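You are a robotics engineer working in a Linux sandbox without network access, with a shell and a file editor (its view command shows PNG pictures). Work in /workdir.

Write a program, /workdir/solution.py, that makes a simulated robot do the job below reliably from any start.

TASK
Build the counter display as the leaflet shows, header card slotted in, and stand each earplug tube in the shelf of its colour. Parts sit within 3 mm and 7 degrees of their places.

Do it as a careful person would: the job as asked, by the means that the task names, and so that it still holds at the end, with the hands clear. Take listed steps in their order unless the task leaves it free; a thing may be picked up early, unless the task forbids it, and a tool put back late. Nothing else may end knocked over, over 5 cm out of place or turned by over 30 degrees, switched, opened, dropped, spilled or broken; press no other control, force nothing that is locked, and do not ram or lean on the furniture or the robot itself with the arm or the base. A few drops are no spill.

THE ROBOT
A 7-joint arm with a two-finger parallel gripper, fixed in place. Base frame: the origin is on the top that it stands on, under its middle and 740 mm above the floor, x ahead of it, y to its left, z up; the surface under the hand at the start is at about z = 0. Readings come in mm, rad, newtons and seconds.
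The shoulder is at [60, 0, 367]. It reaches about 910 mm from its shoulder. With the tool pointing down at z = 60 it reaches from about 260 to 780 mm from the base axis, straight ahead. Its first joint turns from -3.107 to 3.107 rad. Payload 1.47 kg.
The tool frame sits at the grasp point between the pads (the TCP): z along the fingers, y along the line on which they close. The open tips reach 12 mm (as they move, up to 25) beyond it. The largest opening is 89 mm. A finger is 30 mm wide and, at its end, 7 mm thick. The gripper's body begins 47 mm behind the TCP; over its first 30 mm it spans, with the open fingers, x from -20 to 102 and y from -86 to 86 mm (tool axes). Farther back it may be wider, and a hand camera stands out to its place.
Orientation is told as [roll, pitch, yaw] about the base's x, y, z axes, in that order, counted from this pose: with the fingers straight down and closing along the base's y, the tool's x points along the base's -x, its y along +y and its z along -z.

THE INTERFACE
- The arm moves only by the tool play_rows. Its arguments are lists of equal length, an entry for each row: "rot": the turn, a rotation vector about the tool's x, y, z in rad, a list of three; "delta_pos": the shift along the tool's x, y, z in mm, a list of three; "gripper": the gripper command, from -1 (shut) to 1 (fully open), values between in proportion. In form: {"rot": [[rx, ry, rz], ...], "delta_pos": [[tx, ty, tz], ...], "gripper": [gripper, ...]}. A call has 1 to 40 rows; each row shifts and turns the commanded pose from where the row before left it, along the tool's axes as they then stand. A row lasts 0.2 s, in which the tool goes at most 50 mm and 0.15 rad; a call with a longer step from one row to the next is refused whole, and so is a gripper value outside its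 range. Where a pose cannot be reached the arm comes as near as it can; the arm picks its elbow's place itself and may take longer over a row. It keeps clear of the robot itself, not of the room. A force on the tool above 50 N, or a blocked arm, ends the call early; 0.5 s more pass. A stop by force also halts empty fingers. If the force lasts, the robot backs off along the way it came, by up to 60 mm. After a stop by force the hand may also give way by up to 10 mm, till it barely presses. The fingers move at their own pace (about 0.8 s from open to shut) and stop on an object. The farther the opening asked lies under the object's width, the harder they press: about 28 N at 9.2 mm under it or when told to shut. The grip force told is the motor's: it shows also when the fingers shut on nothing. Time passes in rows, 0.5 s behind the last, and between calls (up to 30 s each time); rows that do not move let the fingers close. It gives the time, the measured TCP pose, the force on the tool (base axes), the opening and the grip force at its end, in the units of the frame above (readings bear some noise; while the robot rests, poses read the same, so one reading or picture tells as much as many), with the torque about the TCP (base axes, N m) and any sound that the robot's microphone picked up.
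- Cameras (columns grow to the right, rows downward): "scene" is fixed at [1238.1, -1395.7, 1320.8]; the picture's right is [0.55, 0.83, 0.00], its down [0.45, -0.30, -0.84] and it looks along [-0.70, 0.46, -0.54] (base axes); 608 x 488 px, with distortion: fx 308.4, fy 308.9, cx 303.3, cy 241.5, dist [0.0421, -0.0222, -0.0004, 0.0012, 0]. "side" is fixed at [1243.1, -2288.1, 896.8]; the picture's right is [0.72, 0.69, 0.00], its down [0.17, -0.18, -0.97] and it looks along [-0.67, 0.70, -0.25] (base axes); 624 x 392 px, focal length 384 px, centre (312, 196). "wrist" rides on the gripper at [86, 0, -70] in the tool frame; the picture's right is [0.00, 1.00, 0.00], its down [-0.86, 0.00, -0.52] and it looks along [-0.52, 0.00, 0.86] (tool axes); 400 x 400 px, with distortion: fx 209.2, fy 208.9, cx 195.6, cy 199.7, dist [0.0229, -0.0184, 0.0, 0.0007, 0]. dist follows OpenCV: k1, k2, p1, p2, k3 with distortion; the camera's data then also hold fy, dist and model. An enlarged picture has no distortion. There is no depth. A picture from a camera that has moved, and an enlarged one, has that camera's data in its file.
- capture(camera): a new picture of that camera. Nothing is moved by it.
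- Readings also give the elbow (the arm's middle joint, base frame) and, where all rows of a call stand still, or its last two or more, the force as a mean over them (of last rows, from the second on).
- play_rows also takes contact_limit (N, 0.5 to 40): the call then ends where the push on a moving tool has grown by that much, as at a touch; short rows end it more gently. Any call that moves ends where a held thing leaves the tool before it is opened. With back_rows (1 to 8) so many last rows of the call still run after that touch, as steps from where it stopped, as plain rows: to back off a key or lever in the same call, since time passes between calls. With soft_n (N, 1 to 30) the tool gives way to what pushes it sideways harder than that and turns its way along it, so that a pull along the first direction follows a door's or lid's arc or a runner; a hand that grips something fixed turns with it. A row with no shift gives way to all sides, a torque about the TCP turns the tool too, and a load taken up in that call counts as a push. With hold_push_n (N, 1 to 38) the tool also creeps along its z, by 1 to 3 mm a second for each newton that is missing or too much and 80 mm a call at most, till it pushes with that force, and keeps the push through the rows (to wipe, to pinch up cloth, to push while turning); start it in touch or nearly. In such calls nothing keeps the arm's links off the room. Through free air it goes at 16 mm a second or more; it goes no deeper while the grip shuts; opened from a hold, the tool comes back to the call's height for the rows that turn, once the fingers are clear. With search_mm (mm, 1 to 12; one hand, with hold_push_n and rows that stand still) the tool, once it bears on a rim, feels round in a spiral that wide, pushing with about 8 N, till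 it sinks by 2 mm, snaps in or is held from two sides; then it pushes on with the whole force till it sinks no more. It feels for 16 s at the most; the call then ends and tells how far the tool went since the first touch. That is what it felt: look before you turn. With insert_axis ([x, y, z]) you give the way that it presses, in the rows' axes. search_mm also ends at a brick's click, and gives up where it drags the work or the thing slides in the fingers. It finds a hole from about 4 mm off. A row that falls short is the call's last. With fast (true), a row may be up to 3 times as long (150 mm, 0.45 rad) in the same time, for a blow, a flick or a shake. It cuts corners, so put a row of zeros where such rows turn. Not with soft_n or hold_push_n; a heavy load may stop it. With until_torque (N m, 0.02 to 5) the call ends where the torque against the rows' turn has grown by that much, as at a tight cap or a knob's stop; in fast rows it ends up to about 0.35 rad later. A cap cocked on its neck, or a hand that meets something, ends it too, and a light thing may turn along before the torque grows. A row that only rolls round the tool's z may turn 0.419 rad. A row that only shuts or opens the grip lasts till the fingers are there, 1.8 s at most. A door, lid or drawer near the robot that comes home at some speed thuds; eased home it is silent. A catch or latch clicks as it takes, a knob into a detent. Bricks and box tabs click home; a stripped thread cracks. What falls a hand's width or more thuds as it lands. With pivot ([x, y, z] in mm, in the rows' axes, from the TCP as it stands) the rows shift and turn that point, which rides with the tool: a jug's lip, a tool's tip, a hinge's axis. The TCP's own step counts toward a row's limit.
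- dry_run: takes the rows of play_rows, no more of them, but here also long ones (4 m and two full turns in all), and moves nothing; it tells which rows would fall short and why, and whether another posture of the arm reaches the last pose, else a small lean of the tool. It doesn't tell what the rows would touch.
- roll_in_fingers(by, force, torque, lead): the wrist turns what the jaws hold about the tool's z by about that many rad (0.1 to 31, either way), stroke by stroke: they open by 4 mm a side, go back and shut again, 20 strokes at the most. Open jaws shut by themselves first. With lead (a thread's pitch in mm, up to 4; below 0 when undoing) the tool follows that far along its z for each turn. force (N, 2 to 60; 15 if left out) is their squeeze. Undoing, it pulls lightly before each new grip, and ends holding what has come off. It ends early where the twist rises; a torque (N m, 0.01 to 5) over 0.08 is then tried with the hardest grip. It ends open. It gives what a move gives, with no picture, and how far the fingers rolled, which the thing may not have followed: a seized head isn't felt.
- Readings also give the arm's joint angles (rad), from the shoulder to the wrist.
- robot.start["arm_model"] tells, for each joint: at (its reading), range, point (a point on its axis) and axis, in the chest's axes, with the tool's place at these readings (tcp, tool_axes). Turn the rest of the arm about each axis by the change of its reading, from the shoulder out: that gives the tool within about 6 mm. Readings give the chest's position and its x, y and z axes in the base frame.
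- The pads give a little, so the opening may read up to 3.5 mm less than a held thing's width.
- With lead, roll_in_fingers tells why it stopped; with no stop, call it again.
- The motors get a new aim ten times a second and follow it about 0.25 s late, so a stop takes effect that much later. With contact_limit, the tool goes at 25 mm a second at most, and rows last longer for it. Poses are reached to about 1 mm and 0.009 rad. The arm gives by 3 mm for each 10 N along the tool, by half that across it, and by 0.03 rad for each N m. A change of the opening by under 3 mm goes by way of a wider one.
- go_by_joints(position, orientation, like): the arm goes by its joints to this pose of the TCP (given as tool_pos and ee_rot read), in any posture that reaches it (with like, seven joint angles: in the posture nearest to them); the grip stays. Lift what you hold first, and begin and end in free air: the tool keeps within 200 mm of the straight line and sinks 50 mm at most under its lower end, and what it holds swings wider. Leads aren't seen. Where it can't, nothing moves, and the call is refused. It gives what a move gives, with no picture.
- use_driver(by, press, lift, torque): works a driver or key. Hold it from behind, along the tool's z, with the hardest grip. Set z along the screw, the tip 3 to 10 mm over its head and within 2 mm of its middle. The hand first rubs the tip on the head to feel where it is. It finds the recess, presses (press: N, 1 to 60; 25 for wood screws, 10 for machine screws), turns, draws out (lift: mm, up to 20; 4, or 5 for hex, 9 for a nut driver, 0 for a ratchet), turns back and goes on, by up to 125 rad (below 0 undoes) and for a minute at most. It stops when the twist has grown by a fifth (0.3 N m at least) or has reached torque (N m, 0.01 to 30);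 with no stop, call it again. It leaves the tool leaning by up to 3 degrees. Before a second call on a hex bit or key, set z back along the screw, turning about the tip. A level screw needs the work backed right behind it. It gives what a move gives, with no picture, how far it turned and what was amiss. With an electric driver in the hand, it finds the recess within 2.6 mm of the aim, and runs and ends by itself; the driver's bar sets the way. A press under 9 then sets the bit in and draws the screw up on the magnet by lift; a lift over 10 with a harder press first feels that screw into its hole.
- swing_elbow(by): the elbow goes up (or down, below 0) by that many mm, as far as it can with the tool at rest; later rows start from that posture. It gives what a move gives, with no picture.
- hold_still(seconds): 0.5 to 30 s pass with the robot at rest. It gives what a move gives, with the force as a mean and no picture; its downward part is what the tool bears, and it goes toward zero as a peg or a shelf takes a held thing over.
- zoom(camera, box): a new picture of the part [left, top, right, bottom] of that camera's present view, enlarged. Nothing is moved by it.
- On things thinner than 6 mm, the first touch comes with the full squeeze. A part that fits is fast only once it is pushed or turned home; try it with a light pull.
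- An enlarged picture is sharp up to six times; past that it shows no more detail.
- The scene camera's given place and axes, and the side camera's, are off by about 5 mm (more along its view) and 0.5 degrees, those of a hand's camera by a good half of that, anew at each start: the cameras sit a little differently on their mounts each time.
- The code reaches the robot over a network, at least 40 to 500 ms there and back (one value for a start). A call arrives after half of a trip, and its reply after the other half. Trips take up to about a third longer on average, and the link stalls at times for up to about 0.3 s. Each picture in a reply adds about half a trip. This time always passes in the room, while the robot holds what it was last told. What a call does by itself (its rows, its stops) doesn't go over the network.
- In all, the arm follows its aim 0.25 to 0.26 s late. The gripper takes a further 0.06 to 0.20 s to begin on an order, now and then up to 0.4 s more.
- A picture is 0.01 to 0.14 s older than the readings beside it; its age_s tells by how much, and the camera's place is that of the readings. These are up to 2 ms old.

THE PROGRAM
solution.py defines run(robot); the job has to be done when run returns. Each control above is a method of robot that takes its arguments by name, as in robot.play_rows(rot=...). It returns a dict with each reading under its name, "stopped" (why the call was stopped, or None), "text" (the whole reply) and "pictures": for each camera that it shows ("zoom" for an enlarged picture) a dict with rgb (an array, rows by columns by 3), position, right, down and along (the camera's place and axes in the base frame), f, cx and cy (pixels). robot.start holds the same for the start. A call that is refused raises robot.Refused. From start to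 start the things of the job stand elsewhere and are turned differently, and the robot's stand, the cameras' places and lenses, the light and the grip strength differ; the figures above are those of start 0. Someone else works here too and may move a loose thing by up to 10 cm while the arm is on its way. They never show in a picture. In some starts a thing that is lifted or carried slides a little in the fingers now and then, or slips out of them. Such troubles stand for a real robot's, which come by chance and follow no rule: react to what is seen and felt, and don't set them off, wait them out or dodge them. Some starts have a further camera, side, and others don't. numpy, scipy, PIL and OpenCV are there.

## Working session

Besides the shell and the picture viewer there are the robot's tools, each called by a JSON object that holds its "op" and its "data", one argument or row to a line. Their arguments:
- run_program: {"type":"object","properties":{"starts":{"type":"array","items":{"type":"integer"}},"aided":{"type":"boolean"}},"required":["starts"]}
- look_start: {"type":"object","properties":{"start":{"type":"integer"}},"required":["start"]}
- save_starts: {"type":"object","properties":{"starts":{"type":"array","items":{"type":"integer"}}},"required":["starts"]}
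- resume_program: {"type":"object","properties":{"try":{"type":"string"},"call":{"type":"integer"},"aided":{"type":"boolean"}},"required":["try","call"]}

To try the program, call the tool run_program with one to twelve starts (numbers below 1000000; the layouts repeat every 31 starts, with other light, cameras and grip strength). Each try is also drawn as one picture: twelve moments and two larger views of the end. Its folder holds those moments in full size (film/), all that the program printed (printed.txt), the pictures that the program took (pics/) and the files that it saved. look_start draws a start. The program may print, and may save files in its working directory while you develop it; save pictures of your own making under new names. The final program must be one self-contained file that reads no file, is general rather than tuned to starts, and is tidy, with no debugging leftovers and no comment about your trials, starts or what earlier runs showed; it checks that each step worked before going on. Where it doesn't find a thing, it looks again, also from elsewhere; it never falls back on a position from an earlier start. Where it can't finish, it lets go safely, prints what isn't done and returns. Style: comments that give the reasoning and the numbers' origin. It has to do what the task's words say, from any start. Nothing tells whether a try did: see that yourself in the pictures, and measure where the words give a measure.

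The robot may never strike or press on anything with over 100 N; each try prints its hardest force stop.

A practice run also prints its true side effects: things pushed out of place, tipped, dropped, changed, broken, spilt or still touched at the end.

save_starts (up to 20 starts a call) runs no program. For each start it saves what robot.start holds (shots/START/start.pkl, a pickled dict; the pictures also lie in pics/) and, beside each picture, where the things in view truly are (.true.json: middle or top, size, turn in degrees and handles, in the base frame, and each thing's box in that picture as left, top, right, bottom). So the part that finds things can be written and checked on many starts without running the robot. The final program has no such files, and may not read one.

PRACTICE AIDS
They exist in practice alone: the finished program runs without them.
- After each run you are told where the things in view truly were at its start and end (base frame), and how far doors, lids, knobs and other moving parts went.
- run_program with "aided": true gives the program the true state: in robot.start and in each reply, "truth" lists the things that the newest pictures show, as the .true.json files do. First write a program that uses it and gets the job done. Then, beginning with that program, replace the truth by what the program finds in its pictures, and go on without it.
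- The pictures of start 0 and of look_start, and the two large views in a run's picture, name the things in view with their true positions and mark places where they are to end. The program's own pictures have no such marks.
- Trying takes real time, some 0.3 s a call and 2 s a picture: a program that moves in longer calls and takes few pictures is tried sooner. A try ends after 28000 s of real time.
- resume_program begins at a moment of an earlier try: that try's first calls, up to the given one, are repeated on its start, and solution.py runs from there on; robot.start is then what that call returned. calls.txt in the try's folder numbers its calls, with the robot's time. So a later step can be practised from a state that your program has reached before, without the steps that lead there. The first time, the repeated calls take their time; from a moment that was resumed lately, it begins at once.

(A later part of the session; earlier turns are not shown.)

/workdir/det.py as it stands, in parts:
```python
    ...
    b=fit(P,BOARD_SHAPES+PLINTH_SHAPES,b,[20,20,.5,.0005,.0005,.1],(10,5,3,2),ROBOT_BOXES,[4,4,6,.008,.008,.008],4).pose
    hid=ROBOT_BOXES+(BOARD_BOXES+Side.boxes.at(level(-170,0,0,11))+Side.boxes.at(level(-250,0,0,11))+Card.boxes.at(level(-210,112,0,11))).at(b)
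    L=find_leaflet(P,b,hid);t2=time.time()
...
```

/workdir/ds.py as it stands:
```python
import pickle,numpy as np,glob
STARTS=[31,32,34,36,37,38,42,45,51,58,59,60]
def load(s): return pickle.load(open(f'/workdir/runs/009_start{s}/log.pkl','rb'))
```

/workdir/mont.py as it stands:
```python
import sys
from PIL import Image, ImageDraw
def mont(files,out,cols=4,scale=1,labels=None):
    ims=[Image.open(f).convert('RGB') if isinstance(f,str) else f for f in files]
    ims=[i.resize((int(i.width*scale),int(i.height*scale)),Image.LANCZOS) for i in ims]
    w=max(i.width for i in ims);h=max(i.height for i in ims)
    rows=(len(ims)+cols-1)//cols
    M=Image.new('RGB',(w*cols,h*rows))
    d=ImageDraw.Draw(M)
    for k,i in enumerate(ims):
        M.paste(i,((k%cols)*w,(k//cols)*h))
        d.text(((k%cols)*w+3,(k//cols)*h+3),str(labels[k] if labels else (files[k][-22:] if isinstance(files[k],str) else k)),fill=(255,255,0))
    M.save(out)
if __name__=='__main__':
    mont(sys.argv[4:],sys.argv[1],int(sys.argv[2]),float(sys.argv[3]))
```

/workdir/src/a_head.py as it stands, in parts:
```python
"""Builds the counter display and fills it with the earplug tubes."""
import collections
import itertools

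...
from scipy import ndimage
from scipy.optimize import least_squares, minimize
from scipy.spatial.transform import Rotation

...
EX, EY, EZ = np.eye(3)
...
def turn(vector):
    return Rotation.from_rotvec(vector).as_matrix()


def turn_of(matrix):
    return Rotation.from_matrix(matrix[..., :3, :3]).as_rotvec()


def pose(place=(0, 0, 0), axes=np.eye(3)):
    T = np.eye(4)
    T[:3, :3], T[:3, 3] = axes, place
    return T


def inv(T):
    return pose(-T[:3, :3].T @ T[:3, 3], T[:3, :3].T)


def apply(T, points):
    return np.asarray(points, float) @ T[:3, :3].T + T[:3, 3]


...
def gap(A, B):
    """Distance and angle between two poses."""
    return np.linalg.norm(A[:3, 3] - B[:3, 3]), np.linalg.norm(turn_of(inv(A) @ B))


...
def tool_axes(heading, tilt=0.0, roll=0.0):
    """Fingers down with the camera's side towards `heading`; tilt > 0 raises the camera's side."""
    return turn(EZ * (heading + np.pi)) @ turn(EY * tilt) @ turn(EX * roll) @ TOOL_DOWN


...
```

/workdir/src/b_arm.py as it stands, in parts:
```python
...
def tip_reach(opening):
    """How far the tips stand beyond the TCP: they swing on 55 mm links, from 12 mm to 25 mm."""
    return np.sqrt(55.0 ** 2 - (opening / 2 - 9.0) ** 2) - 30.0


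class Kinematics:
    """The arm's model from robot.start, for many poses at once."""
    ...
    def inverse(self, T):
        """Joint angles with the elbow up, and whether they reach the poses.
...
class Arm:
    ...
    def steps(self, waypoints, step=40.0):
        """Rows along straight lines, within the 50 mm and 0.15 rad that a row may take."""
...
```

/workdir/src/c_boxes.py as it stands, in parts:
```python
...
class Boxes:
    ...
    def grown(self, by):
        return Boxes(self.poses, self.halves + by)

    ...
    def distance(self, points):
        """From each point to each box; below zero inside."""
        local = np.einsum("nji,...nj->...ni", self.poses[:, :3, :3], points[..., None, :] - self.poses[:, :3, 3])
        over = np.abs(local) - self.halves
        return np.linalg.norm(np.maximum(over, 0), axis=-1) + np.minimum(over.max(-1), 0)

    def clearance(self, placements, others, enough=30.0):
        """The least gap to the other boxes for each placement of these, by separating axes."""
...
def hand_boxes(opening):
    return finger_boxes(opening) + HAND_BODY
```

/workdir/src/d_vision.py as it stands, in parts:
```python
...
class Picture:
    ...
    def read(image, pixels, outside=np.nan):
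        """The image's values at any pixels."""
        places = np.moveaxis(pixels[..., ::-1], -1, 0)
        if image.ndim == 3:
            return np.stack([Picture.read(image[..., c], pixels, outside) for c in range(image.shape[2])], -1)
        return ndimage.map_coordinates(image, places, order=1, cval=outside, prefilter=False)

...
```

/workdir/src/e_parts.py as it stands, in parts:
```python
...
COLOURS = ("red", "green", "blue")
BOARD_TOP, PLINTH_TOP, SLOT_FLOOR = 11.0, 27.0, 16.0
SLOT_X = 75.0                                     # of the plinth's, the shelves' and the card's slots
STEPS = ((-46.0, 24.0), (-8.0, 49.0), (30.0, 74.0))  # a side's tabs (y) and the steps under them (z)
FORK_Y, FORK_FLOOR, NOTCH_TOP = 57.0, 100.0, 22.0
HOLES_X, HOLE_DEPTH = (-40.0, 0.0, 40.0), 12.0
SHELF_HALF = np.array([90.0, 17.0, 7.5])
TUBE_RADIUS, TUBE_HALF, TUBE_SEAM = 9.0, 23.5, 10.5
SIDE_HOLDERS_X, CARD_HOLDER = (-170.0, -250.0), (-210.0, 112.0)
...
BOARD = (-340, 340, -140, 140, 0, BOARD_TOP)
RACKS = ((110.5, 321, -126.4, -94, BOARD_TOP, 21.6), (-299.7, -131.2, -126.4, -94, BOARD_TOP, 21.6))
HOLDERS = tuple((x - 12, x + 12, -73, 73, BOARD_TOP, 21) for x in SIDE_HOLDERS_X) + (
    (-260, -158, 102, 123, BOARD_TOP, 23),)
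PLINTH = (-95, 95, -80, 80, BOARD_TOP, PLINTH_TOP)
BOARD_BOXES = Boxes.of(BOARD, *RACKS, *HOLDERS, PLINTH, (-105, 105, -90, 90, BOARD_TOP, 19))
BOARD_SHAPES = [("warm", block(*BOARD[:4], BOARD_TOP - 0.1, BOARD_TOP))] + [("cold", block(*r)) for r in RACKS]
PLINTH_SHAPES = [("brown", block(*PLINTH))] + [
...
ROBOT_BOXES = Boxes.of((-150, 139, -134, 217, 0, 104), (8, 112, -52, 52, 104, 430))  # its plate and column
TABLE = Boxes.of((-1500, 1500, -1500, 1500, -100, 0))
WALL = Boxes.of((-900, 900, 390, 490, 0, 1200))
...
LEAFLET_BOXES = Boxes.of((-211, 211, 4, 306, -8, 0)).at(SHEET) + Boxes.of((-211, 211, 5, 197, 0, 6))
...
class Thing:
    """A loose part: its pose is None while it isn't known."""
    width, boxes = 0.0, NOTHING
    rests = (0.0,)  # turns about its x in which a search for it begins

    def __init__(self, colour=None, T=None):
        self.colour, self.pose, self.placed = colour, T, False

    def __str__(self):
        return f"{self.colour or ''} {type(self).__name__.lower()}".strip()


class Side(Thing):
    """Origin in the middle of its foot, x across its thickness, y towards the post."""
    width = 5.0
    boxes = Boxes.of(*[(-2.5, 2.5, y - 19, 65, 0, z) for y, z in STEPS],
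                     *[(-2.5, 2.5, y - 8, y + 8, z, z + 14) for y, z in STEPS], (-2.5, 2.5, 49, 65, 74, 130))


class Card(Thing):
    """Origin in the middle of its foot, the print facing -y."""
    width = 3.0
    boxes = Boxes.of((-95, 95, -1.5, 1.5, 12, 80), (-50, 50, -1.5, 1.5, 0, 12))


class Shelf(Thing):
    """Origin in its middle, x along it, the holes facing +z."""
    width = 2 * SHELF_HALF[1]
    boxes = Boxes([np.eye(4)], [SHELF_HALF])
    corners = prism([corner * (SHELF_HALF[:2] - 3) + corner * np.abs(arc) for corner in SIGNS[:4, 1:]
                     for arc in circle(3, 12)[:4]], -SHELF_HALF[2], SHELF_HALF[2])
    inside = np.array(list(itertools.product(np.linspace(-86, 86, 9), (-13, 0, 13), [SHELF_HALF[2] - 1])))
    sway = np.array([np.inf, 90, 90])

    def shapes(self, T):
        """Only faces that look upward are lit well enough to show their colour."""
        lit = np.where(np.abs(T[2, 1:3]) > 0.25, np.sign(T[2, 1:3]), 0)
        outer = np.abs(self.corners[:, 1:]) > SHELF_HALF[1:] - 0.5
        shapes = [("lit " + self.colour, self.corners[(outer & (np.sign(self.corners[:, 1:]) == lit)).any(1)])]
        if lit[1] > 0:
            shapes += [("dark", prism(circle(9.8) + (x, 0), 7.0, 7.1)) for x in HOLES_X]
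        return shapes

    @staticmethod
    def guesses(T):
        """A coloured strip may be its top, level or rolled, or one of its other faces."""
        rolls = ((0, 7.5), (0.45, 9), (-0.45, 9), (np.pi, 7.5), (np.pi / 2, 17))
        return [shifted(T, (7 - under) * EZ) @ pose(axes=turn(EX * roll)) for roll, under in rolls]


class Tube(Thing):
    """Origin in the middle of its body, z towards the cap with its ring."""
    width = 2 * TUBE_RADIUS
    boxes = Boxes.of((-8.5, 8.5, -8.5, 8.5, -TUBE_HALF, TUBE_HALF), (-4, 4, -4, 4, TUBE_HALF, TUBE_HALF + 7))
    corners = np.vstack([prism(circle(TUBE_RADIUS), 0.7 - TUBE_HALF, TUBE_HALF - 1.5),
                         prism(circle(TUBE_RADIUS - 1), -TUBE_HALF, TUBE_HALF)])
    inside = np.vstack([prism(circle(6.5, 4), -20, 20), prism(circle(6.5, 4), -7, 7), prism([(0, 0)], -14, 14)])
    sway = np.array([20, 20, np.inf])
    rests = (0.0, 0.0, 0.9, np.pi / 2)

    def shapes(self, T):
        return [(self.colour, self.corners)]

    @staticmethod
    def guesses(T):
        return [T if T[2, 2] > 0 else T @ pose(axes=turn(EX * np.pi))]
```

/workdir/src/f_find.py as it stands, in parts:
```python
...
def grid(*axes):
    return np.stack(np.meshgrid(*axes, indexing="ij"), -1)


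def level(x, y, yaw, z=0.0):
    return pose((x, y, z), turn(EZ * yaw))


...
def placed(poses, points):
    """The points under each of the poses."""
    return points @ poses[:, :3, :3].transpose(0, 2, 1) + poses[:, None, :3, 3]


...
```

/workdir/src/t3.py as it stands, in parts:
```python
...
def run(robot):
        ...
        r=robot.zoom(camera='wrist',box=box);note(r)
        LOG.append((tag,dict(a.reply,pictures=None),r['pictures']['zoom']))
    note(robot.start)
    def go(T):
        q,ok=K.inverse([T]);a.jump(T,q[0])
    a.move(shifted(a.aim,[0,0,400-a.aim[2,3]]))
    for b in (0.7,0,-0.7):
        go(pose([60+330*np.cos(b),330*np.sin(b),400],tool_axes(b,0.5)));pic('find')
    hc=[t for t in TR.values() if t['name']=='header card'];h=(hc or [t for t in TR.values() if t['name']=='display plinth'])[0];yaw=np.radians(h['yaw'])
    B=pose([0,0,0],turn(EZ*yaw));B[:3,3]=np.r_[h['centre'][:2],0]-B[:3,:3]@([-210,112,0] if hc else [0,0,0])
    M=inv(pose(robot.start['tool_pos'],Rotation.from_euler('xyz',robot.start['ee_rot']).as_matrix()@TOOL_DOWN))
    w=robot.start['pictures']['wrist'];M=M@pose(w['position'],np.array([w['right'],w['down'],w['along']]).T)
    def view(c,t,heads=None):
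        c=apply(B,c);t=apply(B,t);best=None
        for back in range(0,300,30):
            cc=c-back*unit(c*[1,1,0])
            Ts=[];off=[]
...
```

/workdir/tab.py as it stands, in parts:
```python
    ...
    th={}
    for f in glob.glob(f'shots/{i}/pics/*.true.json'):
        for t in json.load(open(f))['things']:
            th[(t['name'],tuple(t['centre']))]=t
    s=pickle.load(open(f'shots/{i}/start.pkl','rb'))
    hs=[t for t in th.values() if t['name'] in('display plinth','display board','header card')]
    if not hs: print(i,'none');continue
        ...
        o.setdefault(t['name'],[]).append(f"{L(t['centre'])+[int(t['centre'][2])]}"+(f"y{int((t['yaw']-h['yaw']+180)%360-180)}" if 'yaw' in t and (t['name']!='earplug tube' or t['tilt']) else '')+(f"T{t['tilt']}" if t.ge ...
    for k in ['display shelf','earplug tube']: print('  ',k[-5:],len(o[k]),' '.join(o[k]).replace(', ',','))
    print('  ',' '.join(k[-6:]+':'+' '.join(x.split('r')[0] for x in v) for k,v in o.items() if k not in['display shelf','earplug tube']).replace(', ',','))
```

```bash
cd /workdir && cat > src/g_plan.py <<'E'
# ---------------------------------------------------------------------------
# Ways to hold each part.  A hold is the tool's pose in the part's frame.  In a square hold
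# the pads lie flat on the part, so that it is known how it sits; from any other hold the
# part is only put down again, somewhere handier.
# ---------------------------------------------------------------------------
Hold = collections.namedtuple("Hold", "tool cost square")


def pad_tips(width):
    return np.array([(x, y, tip_reach(width)) for x in (-15, 15) for y in (-width / 2, width / 2)])


def side_holds():
    """Over the top step, above the centre of mass; the camera looks along the steps."""
    return [Hold(pose((0, y, z), tool_axes(-np.pi / 2, tilt)), 0.03 * abs(y - 17) + 0.03 * (z - 81), True)
            for y in (17, 25) for z in (81, 87) for tilt in (0, 0.15, -0.15, 0.3, 0.45)]


def card_holds():
    return [Hold(pose((0, 0, 80), tool_axes(heading, tilt)), 0.0, True)
            for heading in (0, np.pi) for tilt in (0, 0.15, -0.15, 0.3, -0.3)]


def shelf_holds():
    """Across its width; `depth` is how far the higher finger gets below the top face."""
    holds = []
    for x, tilt, roll, depth in itertools.product((0, 22, -22, 45, -45), np.arange(-4, 5) * 0.15,
                                                  (0, 0.1, -0.1, 0.2, -0.2, 0.4, -0.4), (12, 9, 6, 3.5)):
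        axes = tool_axes(0, tilt, roll)
        tips = pad_tips(Shelf.width) @ axes.T
        higher = max(tips[0::2, 2].min(), tips[1::2, 2].min())
        place = np.array([x - tips[:, 0].mean(), -tips[:, 1].mean(), SHELF_HALF[2] - depth - higher])
        holds.append(Hold(pose(place, axes), (x / 40) ** 2 + ((12 - depth) / 6) ** 2 + abs(roll), roll == 0))
    return holds


def tube_holds():
    """At any angle to its axis, with the pads' middle or, where the floor is near, with their tips.

    The pads grip from `low` upward, which leaves the lower end free for the hole."""
    holds, line, tip = [], np.arange(-70, 70, 0.5), tip_reach(Tube.width)
    for tilt in np.arange(-12, 13) * 0.2:
        axes = tool_axes(0, tilt)
        way = np.sign(axes[0, 2])
        shifts = [-axes[0, 2] * (tip - 12)]
        if abs(tilt) > 0.5:
            shifts += [way * (beyond - (way * pad_tips(Tube.width) @ axes[0]).max()) for beyond in (6.5, 4.5)]
        for x, low in itertools.product(shifts, (0, 6, -8)):
            axis = np.column_stack([np.full_like(line, -x), 0 * line, line]) @ axes
            gripped = line[(np.abs(axis[:, 0]) < 15) & (np.abs(axis[:, 2] - tip + 19) < 19)]
            length = min(np.ptp(gripped), TUBE_HALF - low)
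            cost = max(0, 20 - length) / 12 + abs(low) / 20 + (0.3 if x == shifts[-1] != shifts[0] else 0)
            holds.append(Hold(pose((x, 0, low - gripped.min()), axes), cost, True))
    return holds


HOLDS = {Side: side_holds(), Card: card_holds(), Shelf: shelf_holds(), Tube: tube_holds()}

# ---------------------------------------------------------------------------
# What stands where, and which grasps and places are free
# ---------------------------------------------------------------------------
BACK_OFF, LIFT = 55.0, 35.0  # from a grasp along the fingers, which clears every part; straight up
Grasp = collections.namedtuple("Grasp", "frame hold opening cost")
Place = collections.namedtuple("Place", "pose final")


def backed(tools, by=BACK_OFF):
    return tools @ pose((0, 0, -by))


def raised(tools, by):
    return pose((0, 0, by)) @ tools


class World:
    def __init__(self, kinematics, board, leaflet, order):
        self.kinematics, self.board, self.plinth, self.leaflet = kinematics, board, board, leaflet
        self.sides = [Side(T=board @ level(x, 0, 0, BOARD_TOP)) for x in SIDE_HOLDERS_X]
        self.card = Card(T=board @ level(*CARD_HOLDER, 0, BOARD_TOP))
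        self.shelves = [Shelf(colour) for colour in order]
        self.tubes = [Tube(colour) for colour in order[::-1] for _ in HOLES_X]  # the top shelf first
        self.parts = self.sides + self.shelves + [self.card]
        self.floor = TABLE + Boxes.of(BOARD).at(board)

    def solids(self, *without):
        """Everything that stands on the table or the board."""
        boxes = ROBOT_BOXES + (FITTINGS + WALL).at(self.board) + LEAFLET_BOXES.at(self.leaflet)
        for thing in self.parts + self.tubes:
            if thing.pose is not None and thing not in without:
                boxes += thing.boxes.at(thing.pose)
        return boxes

    def hiding(self, *without):
        return self.solids(*without) + Boxes.of(BOARD).at(self.board)

    def seat(self, part):
        """Where a side, a shelf or the card belongs, by the leaflet."""
        if part is self.card:
            return self.plinth @ level(0, FORK_Y, 0, SLOT_FLOOR + FORK_FLOOR - NOTCH_TOP)
        if part in self.sides:
            return self.plinth @ level((SLOT_X, -SLOT_X)[self.sides.index(part)], 0, 0, SLOT_FLOOR)
        y, z = STEPS[self.shelves.index(part)]
        return self.plinth @ level(0, y, 0, SLOT_FLOOR + z + SHELF_HALF[2])

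    def shelf_of(self, tube):
        return next(shelf for shelf in self.shelves if shelf.colour == tube.colour)

    def holes(self, tube):
        """The poses of tubes that stand in the shelf of this tube's colour."""
        return [self.shelf_of(tube).pose @ pose((x, 0, SHELF_HALF[2] - HOLE_DEPTH + TUBE_HALF)) for x in HOLES_X]

    def seats(self, thing):
        """All poses in which the thing is in its place."""
        if thing in self.parts:
            return thing.alike(self.seat(thing))
        taken = [tube.pose for tube in self.tubes if tube.placed and tube is not thing]
        return np.concatenate([thing.alike(hole) for hole in self.holes(thing)
                               if all(gap(hole, other)[0] > 15 for other in taken)])

    def spots(self, thing):
        """Poses in which the thing can be put down for a new grasp, and what each costs."""
        places = apply(self.board, grid([-300, -210, 150, 185, 220, 255, 290], np.arange(-55, 111, 33), [BOARD_TOP]))
        places = np.vstack([places.reshape(-1, 3), apply(self.board, [(x, -185, 0) for x in range(-100, 301, 50)])])
        far = np.linalg.norm(places[:, :2], axis=1)
        solids, poses, costs = self.solids(thing), [], []
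        for rest, height, cost in thing.lies:
            options = np.array([pose(place + height * EZ, turn(EZ * yaw) @ rest) for place in places
                                for yaw in turn_of(self.board)[2] + np.arange(12) * np.pi / 6])
            room = thing.boxes.clearance(options, solids, 60)
            price = cost + np.repeat(((far - 520) / 250) ** 2, 12) + (60 - room) / 30
            # All of it has to lie on the board, or all of it off the board.
            outside = Boxes.of(BOARD).at(self.board).distance(placed(options, thing.corners) * [1, 1, 0])[..., 0]
            price[(room < 18) | ((outside.max(1) > 0) & (outside.min(1) < 18))] = np.inf
            best = np.argsort(price)[:min(120, np.isfinite(price).sum())]
            poses.append(options[best])
            costs.append(price[best])
        return np.concatenate(poses), np.concatenate(costs)

    def rate(self, tools, width, opening, solids, above=LIFT):
        """The cost of opening or shutting the fingers at each tool pose; infinite if it can't be done."""
        cost = np.arccos(np.clip(-tools[:, 2, 2], -1, 1)) ** 2
        cost[cost > 1.1] = np.inf
        for poses, gape in ((tools, width), (tools, opening), (backed(tools, 25), opening), (backed(tools), opening),
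                            (raised(tools, above), width)):
            left, hand = np.flatnonzero(np.isfinite(cost)), hand_boxes(gape)
            room = hand.clearance(poses[left], solids + ROBOT_BOXES.grown(10), 8)
            cost[left] += np.where((room > 1.5) & (hand.clearance(poses[left], self.floor, 2) > 1.5),
                                   (8 - room) ** 2 / 60, np.inf)
        for poses in (tools, backed(tools), raised(tools, above)):
            left = np.flatnonzero(np.isfinite(cost))
            q, reached = self.kinematics.inverse(poses[left])
            # Near a stretched or folded elbow, or the end of the wrist's turn, little is left to correct with.
            strain = np.maximum(0, np.column_stack([0.9 - q[:, 3], 3 * (q[:, 3] - 3.0), np.abs(q[:, 6]) - 2.7]))
            cost[left] += np.where(reached, 0.5 * strain.sum(1) + 0.3 * np.abs(q[:, 2]), np.inf)
        return cost

    def best_place(self, thing, hold, seats, spots, solids):
        """The cheapest place for a thing in this hold, and its cost."""
        grip = thing.width + thing.slack[-1]
        if hold.square and len(seats):
            tools = seats @ hold.tool
            cost = self.rate(tools, thing.width, grip, solids, thing.depth + 10) + 1.5 * (1 - tools[:, 2, 2] ** 2)
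            if cost.min() < np.inf:
                return Place(seats[cost.argmin()], True), cost.min()
        poses, prices = spots
        for drop in (0, 4, 8) if len(poses) else ():  # the fingers may reach below the thing
            cost = self.rate(raised(poses, drop) @ hold.tool, thing.width, grip, solids) + prices + 4 + drop / 4
            if cost.min() < np.inf:
                return Place(raised(poses[cost.argmin()], drop), False), cost.min()
        return None, np.inf

    def grasp_costs(self, thing, solids):
        """The thing's frames, and the best opening and the cost for each frame and hold."""
        frames, holds = thing.alike(thing.pose), HOLDS[type(thing)]
        tools = (frames[:, None] @ np.array([hold.tool for hold in holds])).reshape(-1, 4, 4)
        openings = thing.width + np.array(thing.slack)
        costs = np.array([self.rate(tools, thing.width, opening, solids) + 0.4 * i for i, opening in enumerate(openings)])
        costs = costs.reshape(len(openings), len(frames), len(holds)) + [hold.cost for hold in holds]
        return frames, openings[costs.argmin(0)], costs.min(0)

    def plan(self, thing, aside=False, without=()):
        """The grasp that is cheapest together with the place that it allows, or None.

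        A grasp that has just failed costs extra, so that another way gets its turn."""
        solids = self.solids(thing, *without)
        frames, openings, costs = self.grasp_costs(thing, solids)
        holds, best = HOLDS[type(thing)], None
        seats, spots = () if aside else self.seats(thing), self.spots(thing)
        for failed in thing.failed:
            tools = frames[:, None] @ np.array([hold.tool for hold in holds])
            unlike = np.linalg.norm((tools - failed)[..., :3, :] / [0.4, 0.4, 0.4, 12], axis=(2, 3))
            costs = costs + 2 * np.exp(-unlike ** 2)
        for h in np.argsort(costs.min(0))[:60]:
            f = costs[:, h].argmin()
            if costs[f, h] >= (best.cost if best else np.inf):
                break
            total = costs[f, h] + self.best_place(thing, holds[h], seats, spots, solids)[1]
            if total < (best.cost if best else np.inf):
                best = Grasp(frames[f], holds[h], openings[f, h], total)
        return best
E
python3 - <<'E'
s=open('/workdir/src/e_parts.py').read()
s=s.replace('''BOARD_BOXES = Boxes.of(BOARD, *RACKS, *HOLDERS, PLINTH, (-105, 105, -90, 90, BOARD_TOP, 19))
''','''FITTINGS = Boxes.of(*RACKS, *HOLDERS, PLINTH, (-105, 105, -90, 90, BOARD_TOP, 19))
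''')
s=s.replace('''    width, boxes = 0.0, NOTHING
    rests = (0.0,)  # turns about its x in which a search for it begins

    def __init__(self, colour=None, T=None):
        self.colour, self.pose, self.placed = colour, T, False
''','''    width, boxes = 0.0, NOTHING
    slack = (13.0, 8.0)  # by how much the fingers open wider than it: as a rule, and where it is tight
    depth = 0.0          # how far it goes down from where it may first touch the display
    rests = (0.0,)       # turns about its x in which a search for it begins
    lies = ()            # how it can be put down: its axes, the height of its origin, a cost

    def __init__(self, colour=None, T=None):
        self.colour, self.pose, self.placed = colour, T, False
        self.failed = []  # the tool's poses in grasps that came to nothing

    def alike(self, T):
        """The poses that can't be told from T."""
        return T[None]
''')
s=s.replace('''    width = 5.0
''','''    width, depth = 5.0, PLINTH_TOP - SLOT_FLOOR
''')
s=s.replace('''    width = 3.0
''','''    width, depth = 3.0, 40.0
''')
s=s.replace('''    width = 2 * SHELF_HALF[1]
''','''    width, depth = 2 * SHELF_HALF[1], 14.0
    lies = ((np.eye(3), SHELF_HALF[2], 0.0),)
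''')
s=s.replace('''    def shapes(self, T):
        """Only faces''','''    def alike(self, T):
        return np.array([T, T @ pose(axes=turn(EZ * np.pi))])

    def shapes(self, T):
        """Only faces''')
s=s.replace('''    width = 2 * TUBE_RADIUS
''','''    width, depth = 2 * TUBE_RADIUS, HOLE_DEPTH
    lies = ((np.eye(3), TUBE_HALF, 0.0), (turn(EY * np.pi / 2), TUBE_RADIUS, 3.0), (turn(-EY * np.pi / 2), TUBE_RADIUS, 3.0))
''')
s=s.replace('''    def shapes(self, T):
        return [(self.colour''','''    def alike(self, T):
        """Turned about its axis; if it leans or lies, beginning where its y is level."""
        first = np.arctan2(T[2, 1], T[2, 0]) if T[2, 2] < 0.98 else 0.0
        return np.array([T @ pose(axes=turn(EZ * (first + i * np.pi / 12))) for i in range(24)])

    def shapes(self, T):
        return [(self.colour''')
open('/workdir/src/e_parts.py','w').write(s)
s=open('/workdir/src/g_plan.py').read()
s=s.replace("solids, poses, costs = self.solids(thing), [], []","solids, poses, costs = self.solids(thing), [np.zeros((0, 4, 4))], [[]]")
open('/workdir/src/g_plan.py','w').write(s)
E
sed -i 's/(BOARD_BOXES+/(FITTINGS+Boxes.of(BOARD)+/' det.py
cat > feas.py <<'E'
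from dev import *
import json
def world(i):
    th={}
    for f in glob.glob(f'shots/{i}/pics/*.true.json'):
        for t in json.load(open(f))['things']: th[(t['name'],tuple(t['centre']))]=t
    th=list(th.values());s=pickle.load(open(f'shots/{i}/start.pkl','rb'))
    h=[t for t in th if t['name'] in('display plinth','display board','header card')][0]
    B=level(0,0,np.radians(h['yaw']));B[:2,3]=np.array(h['centre'][:2])-(B[:2,:2]@([-210,112] if h['name']=='header card' else [0,0]))
    l=[t for t in th if t['name']=='display leaflet']
    L=level(*l[0]['centre'][:2],np.radians(l[0]['yaw']))@level(0,-77,0) if l else B@level(-20,190,0)
    w=World(Kinematics(s),B,L,COLOURS)
    sh=[t for t in th if t['name']=='display shelf'];tu=[t for t in th if t['name']=='earplug tube']
    for S,t in zip(w.shelves,sh):
        S.pose=level(*t['centre'][:2],np.radians(t['yaw']),t['centre'][2]-.5*(t['centre'][2] in(8,19)));a=np.radians(t.get('tilt',0))
        if a>0:
            opts=[S.pose@pose(axes=turn(e*a*g)) for g in(1,-1) for e in((EX,) if a>.2 else (EY,))]
            S.pose=max(opts,key=lambda T:S.boxes.clearance([T],w.floor+w.solids(*w.shelves))[0])
    for S,t in zip(w.tubes,tu):
        a=np.radians(t.get('tilt',0));S.pose=level(*t['centre'][:2],np.radians(t['yaw']),t['centre'][2])
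        if a>1.5: S.pose=S.pose@pose(axes=turn(EY*a*np.random.choice([1,-1])))
        elif a>0: S.pose=pose(S.pose[:3,3],B[:3,:3]@turn(-EX*a))
        S.pose=S.pose@pose((0,0,-3.5))
    return w
def desc(w,T):
    return f"{np.round(apply(inv(w.board),T[:3,3])).astype(int)} lean{np.arccos(-T[2,2]):.2f}".replace('  ',' ')
if __name__=='__main__':
  for i in [int(a) for a in sys.argv[1:]] or range(31):
    w=world(i);o=[];t0=time.time()
    for th in w.parts+w.tubes:
        if th.pose is None: continue
        for k in range(3):
            g=w.plan(th)
            if g is None: o.append(f'NONE {th} {np.round(apply(inv(w.board),th.pose[:3,3]))}');th.pose=w.seats(th)[0];th.placed=True;break
            pl,c=w.best_place(th,g.hold,w.seats(th),w.spots(th),w.solids(th))
            if g.cost>1.2: o.append(f"{th} {desc(w,g.frame@g.hold.tool)} c{g.cost:.1f} o{g.opening:.0f} h{g.hold.cost:.1f}>{'F' if pl.final else 'S'} {desc(w,pl.pose@g.hold.tool)}")
            th.pose=pl.pose
            if pl.final: th.placed=True;break
    print(i,round(time.time()-t0),' | '.join(o),flush=True)
E
timeout 550 python3 feas.py
```

```text
0 25 green tube [ -87 -169  34] lean0.57 c6.5 o31 h1.2>S [ 62 -206  31] lean1.00 | green tube [ 362 -171  48] lean0.40 c1.8 o31 h0.0>F [ 0 -13 116] lean0.40
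1 29 NONE blue shelf [ 373. -114.    8.] | green tube [ 88 131 57] lean0.60 c2.6 o31 h0.8>F [ 5 -27 114] lean0.60 | green tube [126 122 57] lean0.60 c2.6 o31 h0.8>F [ 45 -27 114] lean0.60
2 22 
3 33 red shelf [375 -75 35] lean0.60 c7.6 o47 h0.5>S [ 140 -180  35] lean0.49 | blue tube [ -18 -166  31] lean0.97 c4.5 o31 h1.5>F [-40  8 138] lean0.60 | green tube [296 168 31] lean0.97 c4.7 o31 h1.5>F [ 40 -30 112] lean0.60
4 49 green tube [373 36 29] lean0.97 c3.2 o31 h0.8>F [-35 -27 114] lean0.60 | green tube [ 383 -134  48] lean0.00 c4.0 o31 h0.0>S [185 -22 59] lean0.00 | green tube [185 -22 59] lean0.00 c4.0 o31 h0.0>S [185 -22 59] lean0.00 | green tube [185 -22 59] lean0.00 c4.0 o31 h0.0>S [185 -22 59] lean0.00
5 22 green shelf [356 16 37] lean0.49 c6.7 o47 h0.5>S [ 110 -190  35] lean0.49
6 31 green shelf [ 24 152 40] lean0.55 c9.0 o47 h1.4>S [ 137 -175  39] lean0.71
7 44 blue tube [371 -43 30] lean0.03 c7.4 o31 h0.3>S [185 -3 41] lean0.03 | blue tube [185  0 43] lean0.57 c5.9 o31 h0.5>S [196 -42 46] lean1.00 | green tube [ 259 -167  34] lean0.57 c7.2 o31 h1.2>S [197 -43 42] lean1.00
8 22 
9 18 
10 15 
11 54 green tube [369 -40 33] lean0.77 c6.5 o31 h1.3>S [276 65 46] lean0.80 | green tube [ 341 -178  32] lean0.57 c5.8 o31 h0.5>S [275 66 46] lean1.00 | red tube [-103 181  36] lean0.19 c6.8 o31 h0.0>S [264 72 63] lean1.00
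12 21 
13 27 blue tube [368 22 34] lean0.57 c6.6 o31 h1.2>S [197 23 42] lean1.00
14 38 blue tube [-111 178  43] lean0.14 c2.2 o31 h0.0>F [ 0 21 142] lean0.80 | green tube [369 -23 30] lean0.03 c7.4 o31 h0.3>S [185 25 41] lean0.03 | green tube [185 22 43] lean0.57 c5.9 o31 h0.5>S [196 -42 46] lean1.00
15 20 
16 28 
17 36 red shelf [190 15 38] leannan c1.4 o42 h0.3>F [-22 -46 67] lean0.00 | blue tube [293 168 32] lean0.23 c7.9 o31 h0.7>S [184 12 43] lean0.23 | blue tube [178 23 39] lean0.03 c7.1 o31 h0.0>S [178 23 39] lean0.03 | blue tube [178 23 39] lean0.03 c7.1 o31 h0.0>S [178 23 39] lean0.03/workdir/feas.py:26: RuntimeWarning: invalid value encountered in arccos
  return f"{np.round(apply(inv(w.board),T[:3,3])).astype(int)} lean{np.arccos(-T[2,2]):.2f}".replace('  ',' ')
```

```bash
cd /workdir && python3 - <<'E'
s=open('src/g_plan.py').read()
s=s.replace("for tilt in np.arange(-12, 13) * 0.2:","for tilt in sorted({*range(-24, 25, 2), -9, -7, 7, 9}) * np.array(0.1):")
s=s.replace("(0, 0.1, -0.1, 0.2, -0.2, 0.4, -0.4), (12, 9, 6, 3.5)):","(0, 0.1, -0.1, 0.2, -0.2, 0.28, -0.28, 0.4, -0.4), (12, 9, 6, 3)):")
s=s.replace('''            cost[left] += np.where((room > 1.5) & (hand.clearance(poses[left], self.floor, 2) > 1.5),
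                                   (8 - room) ** 2 / 60, np.inf)''','''            height = hand.clearance(poses[left], self.floor, 1.5)
            cost[left] += np.where((room > 1.5) & (height > -0.5), (8 - room) ** 2 / 60 + 2 * (1.5 - height), np.inf)''')
s=s.replace('''        self.floor = TABLE + Boxes.of(BOARD).at(board)
''','''        self.floor = TABLE + Boxes.of(BOARD).at(board)
        self.failed = []  # the tool's poses in grasps that came to nothing
''')
s=s.replace("for failed in thing.failed:","for failed in self.failed:")
s=s.replace('''            best = np.argsort(price)''','''            if rest[2, 2] == 0:  # a tube that is laid down has to be within reach of a slanting grasp
                price += self.rate(options @ SLANTING_HOLD @ np.eye(4), thing.width, thing.width + thing.slack[0], solids)
            best = np.argsort(price)''')
s=s.replace('''            if rest[2, 2] == 0:  # a tube that is laid down has to be within reach of a slanting grasp
                price += self.rate(options @ SLANTING_HOLD @ np.eye(4), thing.width, thing.width + thing.slack[0], solids)
''','''            if rest[2, 2] < 0.5:  # a tube is laid down so that a slanting grasp from its cap's end can stand it up
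                slanting = pose((-22 * rest[2, 0] * -1, 0, 22), tool_axes(0, 0.7 * rest[2, 0] * -1))
                price += self.rate(options @ slanting, thing.width, thing.width + thing.slack[0], solids)
''')
s=s.replace("slanting = pose((-22 * rest[2, 0] * -1, 0, 22), tool_axes(0, 0.7 * rest[2, 0] * -1))","slanting = pose((22 * rest[2, 0], 0, 22), tool_axes(0, -0.7 * rest[2, 0]))")
s=s.replace('''        seats, spots = () if aside else self.seats(thing), self.spots(thing)
''','''        seats, spots = () if aside else self.seats(thing), functools.cache(lambda: self.spots(thing))
''')
s=s.replace("        poses, prices = spots\n","        if limit < PUTTING_DOWN:\n            return None, np.inf\n        poses, prices = spots()\n")
s=s.replace("def best_place(self, thing, hold, seats, spots, solids):","def best_place(self, thing, hold, seats, spots, solids, limit=np.inf):")
s=s.replace("+ prices + 4 + drop / 4","+ prices + PUTTING_DOWN + drop / 4")
s=s.replace('''            if costs[f, h] >= (best.cost if best else np.inf):
                break
            total = costs[f, h] + self.best_place(thing, holds[h], seats, spots, solids)[1]
            if total < (best.cost if best else np.inf):
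                best = Grasp(frames[f], holds[h], openings[f, h], total)
''','''            if costs[f, h] >= least:
                break
            total = costs[f, h] + self.best_place(thing, holds[h], seats, spots, solids, least - costs[f, h])[1]
            if total < least:
                best, least = Grasp(frames[f], holds[h], openings[f, h], total), total
''').replace("holds, best = HOLDS[type(thing)], None","holds, best, least = HOLDS[type(thing)], None, np.inf").replace("[:60]:","[:120]:")
s=s.replace("Grasp = collections","PUTTING_DOWN = 4.0           # the cost of a second grasp, where a tool that leans by 1 rad costs 1\nGrasp = collections")
open('src/g_plan.py','w').write(s)
s=open('src/e_parts.py').read()
s=s.replace("        self.failed = []  # the tool's poses in grasps that came to nothing\n","")
s=s.replace("    lies = ((np.eye(3), TUBE_HALF, 0.0), (turn(EY * np.pi / 2), TUBE_RADIUS, 3.0), (turn(-EY * np.pi / 2), TUBE_RADIUS, 3.0))\n","    lies = [(np.eye(3), TUBE_HALF, 0.0)] + [(turn(EY * way * np.pi / 2), TUBE_RADIUS, 5.0) for way in (1, -1)]\n")
s=s.replace("Boxes.of((-8.5, 8.5, -8.5, 8.5, -TUBE_HALF","Boxes.of((-8.3, 8.3, -8.3, 8.3, -TUBE_HALF")
open('src/e_parts.py','w').write(s)
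s=open('src/a_head.py').read()
s=s.replace("import itertools","import functools\nimport itertools").replace("from scipy.optimize import least_squares, minimize\n","")
open('src/a_head.py','w').write(s)
s=open('feas.py').read()
s=s.replace("w.spots(th),","lambda:w.spots(th),").replace("np.arccos(-T[2,2])","np.arccos(min(1,-T[2,2]))").replace("if pl.final: th.placed=True;break","if pl.final:\n                th.placed=True\n                if th in w.tubes: th.pose=pose(th.pose[:3,3],w.board[:3,:3])\n                break")
s=s.replace("w=world(i);o=[]","np.random.seed(i);w=world(i);o=[]")
open('feas.py','w').write(s)
E
python3 -V; (timeout 560 python3 feas.py 1 3 4 6 7 11 14 17 18 19 20 21 > /tmp/f1.txt 2>&1 &  timeout 560 python3 feas.py 22 23 24 25 26 27 28 29 30 > /tmp/f2.txt 2>&1; wait); cat /tmp/f1.txt /tmp/f2.txt | sed 's/  */ /g;s/lean/L/g;s/ tube//g'
```

```text
Python 3.13.15
1 37 blue shelf [ 370 -146 36] L0.65 c9.7 o47 h3.8>S [ 82 -192 36] L0.65 | green [ 88 131 57] L0.60 c2.6 o31 h0.8>F [ 5 -27 114] L0.60
3 50 red shelf [375 -75 35] L0.60 c7.6 o47 h0.5>S [ 140 -180 35] L0.49 | blue [ -16 -166 29] L0.97 c4.4 o31 h0.8>F [-35 11 139] L0.60 | green [312 170 32] L0.63 c11.2 o31 h0.5>S [ -2 -185 32] L0.63 | green [ -20 -185 30] L0.87 c3.8 o31 h0.9>F [ 5 -28 112] L0.70
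4 36 green [373 36 29] L0.97 c3.2 o31 h0.8>F [-35 -27 114] L0.60
6 47 green shelf [ 4 155 39] L0.38 c8.5 o47 h1.3>S [ 157 -178 35] L0.41
7 45 blue [371 -43 30] L0.03 c10.1 o31 h0.3>S [192 -1 41] L0.03 | blue [196 -8 40] L0.97 c3.2 o31 h0.8>F [-35 11 139] L0.60 | green [ 238 -168 30] L0.87 c5.0 o31 h0.9>F [-35 -28 112] L0.70
11 55 green [372 -64 31] L0.97 c4.3 o31 h1.5>F [-24 -24 112] L0.60 | green [ 341 -178 32] L0.57 c5.8 o31 h0.5>S [275 66 46] L1.00 | red [-109 171 43] L0.36 c6.4 o31 h0.9>S [274 66 52] L0.90
14 32 blue [-111 178 43] L0.14 c2.2 o31 h0.0>F [ 0 21 142] L0.80 | green [372 -3 30] L0.03 c10.1 o31 h0.3>S [192 -1 41] L0.03 | green [196 -8 40] L0.97 c3.3 o31 h0.8>F [ 0 -28 114] L0.60
17 28 red shelf [190 15 38] L0.00 c1.4 o42 h0.3>F [-22 -46 67] L0.00 | blue [291 169 34] L0.57 c7.1 o31 h1.2>S [197 -43 42] L1.00
18 49 green [-132 43 60] L0.40 c1.7 o31 h0.0>F [-40 -13 116] L0.40 | green [ 233 -171 32] L0.57 c5.9 o31 h0.5>S [196 -42 46] L1.00 | red [ 267 -214 32] L0.57 c6.3 o31 h0.5>S [196 -42 46] L1.00
19 40 red shelf [221 30 46] L0.15 c1.6 o47 h1.0>F [ 4 -46 75] L0.15 | red [ 4 115 59] L0.20 c4.1 o31 h0.0>S [256 75 59] L0.20 | red [254 79 59] L0.20 c1.4 o31 h0.0>F [-40 -43 91] L0.20
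20 30 
21 33 green [385 -93 48] L0.40 c1.8 o31 h0.0>F [ 0 -13 116] L0.40
22 32 blue [-132 -113 57] L0.60 c2.7 o31 h0.8>F [ 5 11 139] L0.60
23 35 
24 37 blue [374 -32 48] L0.60 c1.6 o31 h0.0>F [-40 23 142] L0.60 | red [343 40 54] L0.60 c2.0 o31 h0.5>F [-40 -53 98] L0.60 | red [ 347 -118 48] L0.20 c1.4 o31 h0.0>F [ 0 -43 91] L0.20
25 38 blue [-301 172 34] L0.57 c7.7 o31 h1.2>S [206 98 42] L1.00
26 41 green [367 39 30] L0.03 c10.1 o31 h0.3>S [192 -1 41] L0.03 | green [196 -8 40] L0.97 c3.2 o31 h0.8>F [-35 -27 114] L0.60
27 27 blue [226 168 32] L0.23 c10.4 o31 h0.3>S [ 45 -193 32] L0.23 | blue [ 39 -204 29] L0.97 c3.3 o31 h0.8>F [ 0 10 139] L0.60
28 41 blue [ 11 181 43] L0.14 c1.9 o31 h0.0>F [-40 21 142] L0.80 | green [ 244 -167 32] L0.57 c5.9 o31 h0.5>S [196 -42 46] L1.00 | red [-124 77 59] L0.20 c1.3 o31 h0.0>F [ 40 -43 91] L0.20
29 31 green [-137 48 59] L0.20 c1.3 o31 h0.0>F [-40 -5 116] L0.20 | red [-48 183 39] L0.10 c2.2 o31 h0.0>F [ 40 -57 91] L1.00
30 30 green [371 -69 29] L0.97 c3.6 o26 h0.8>F [ 5 -27 114] L0.60
```

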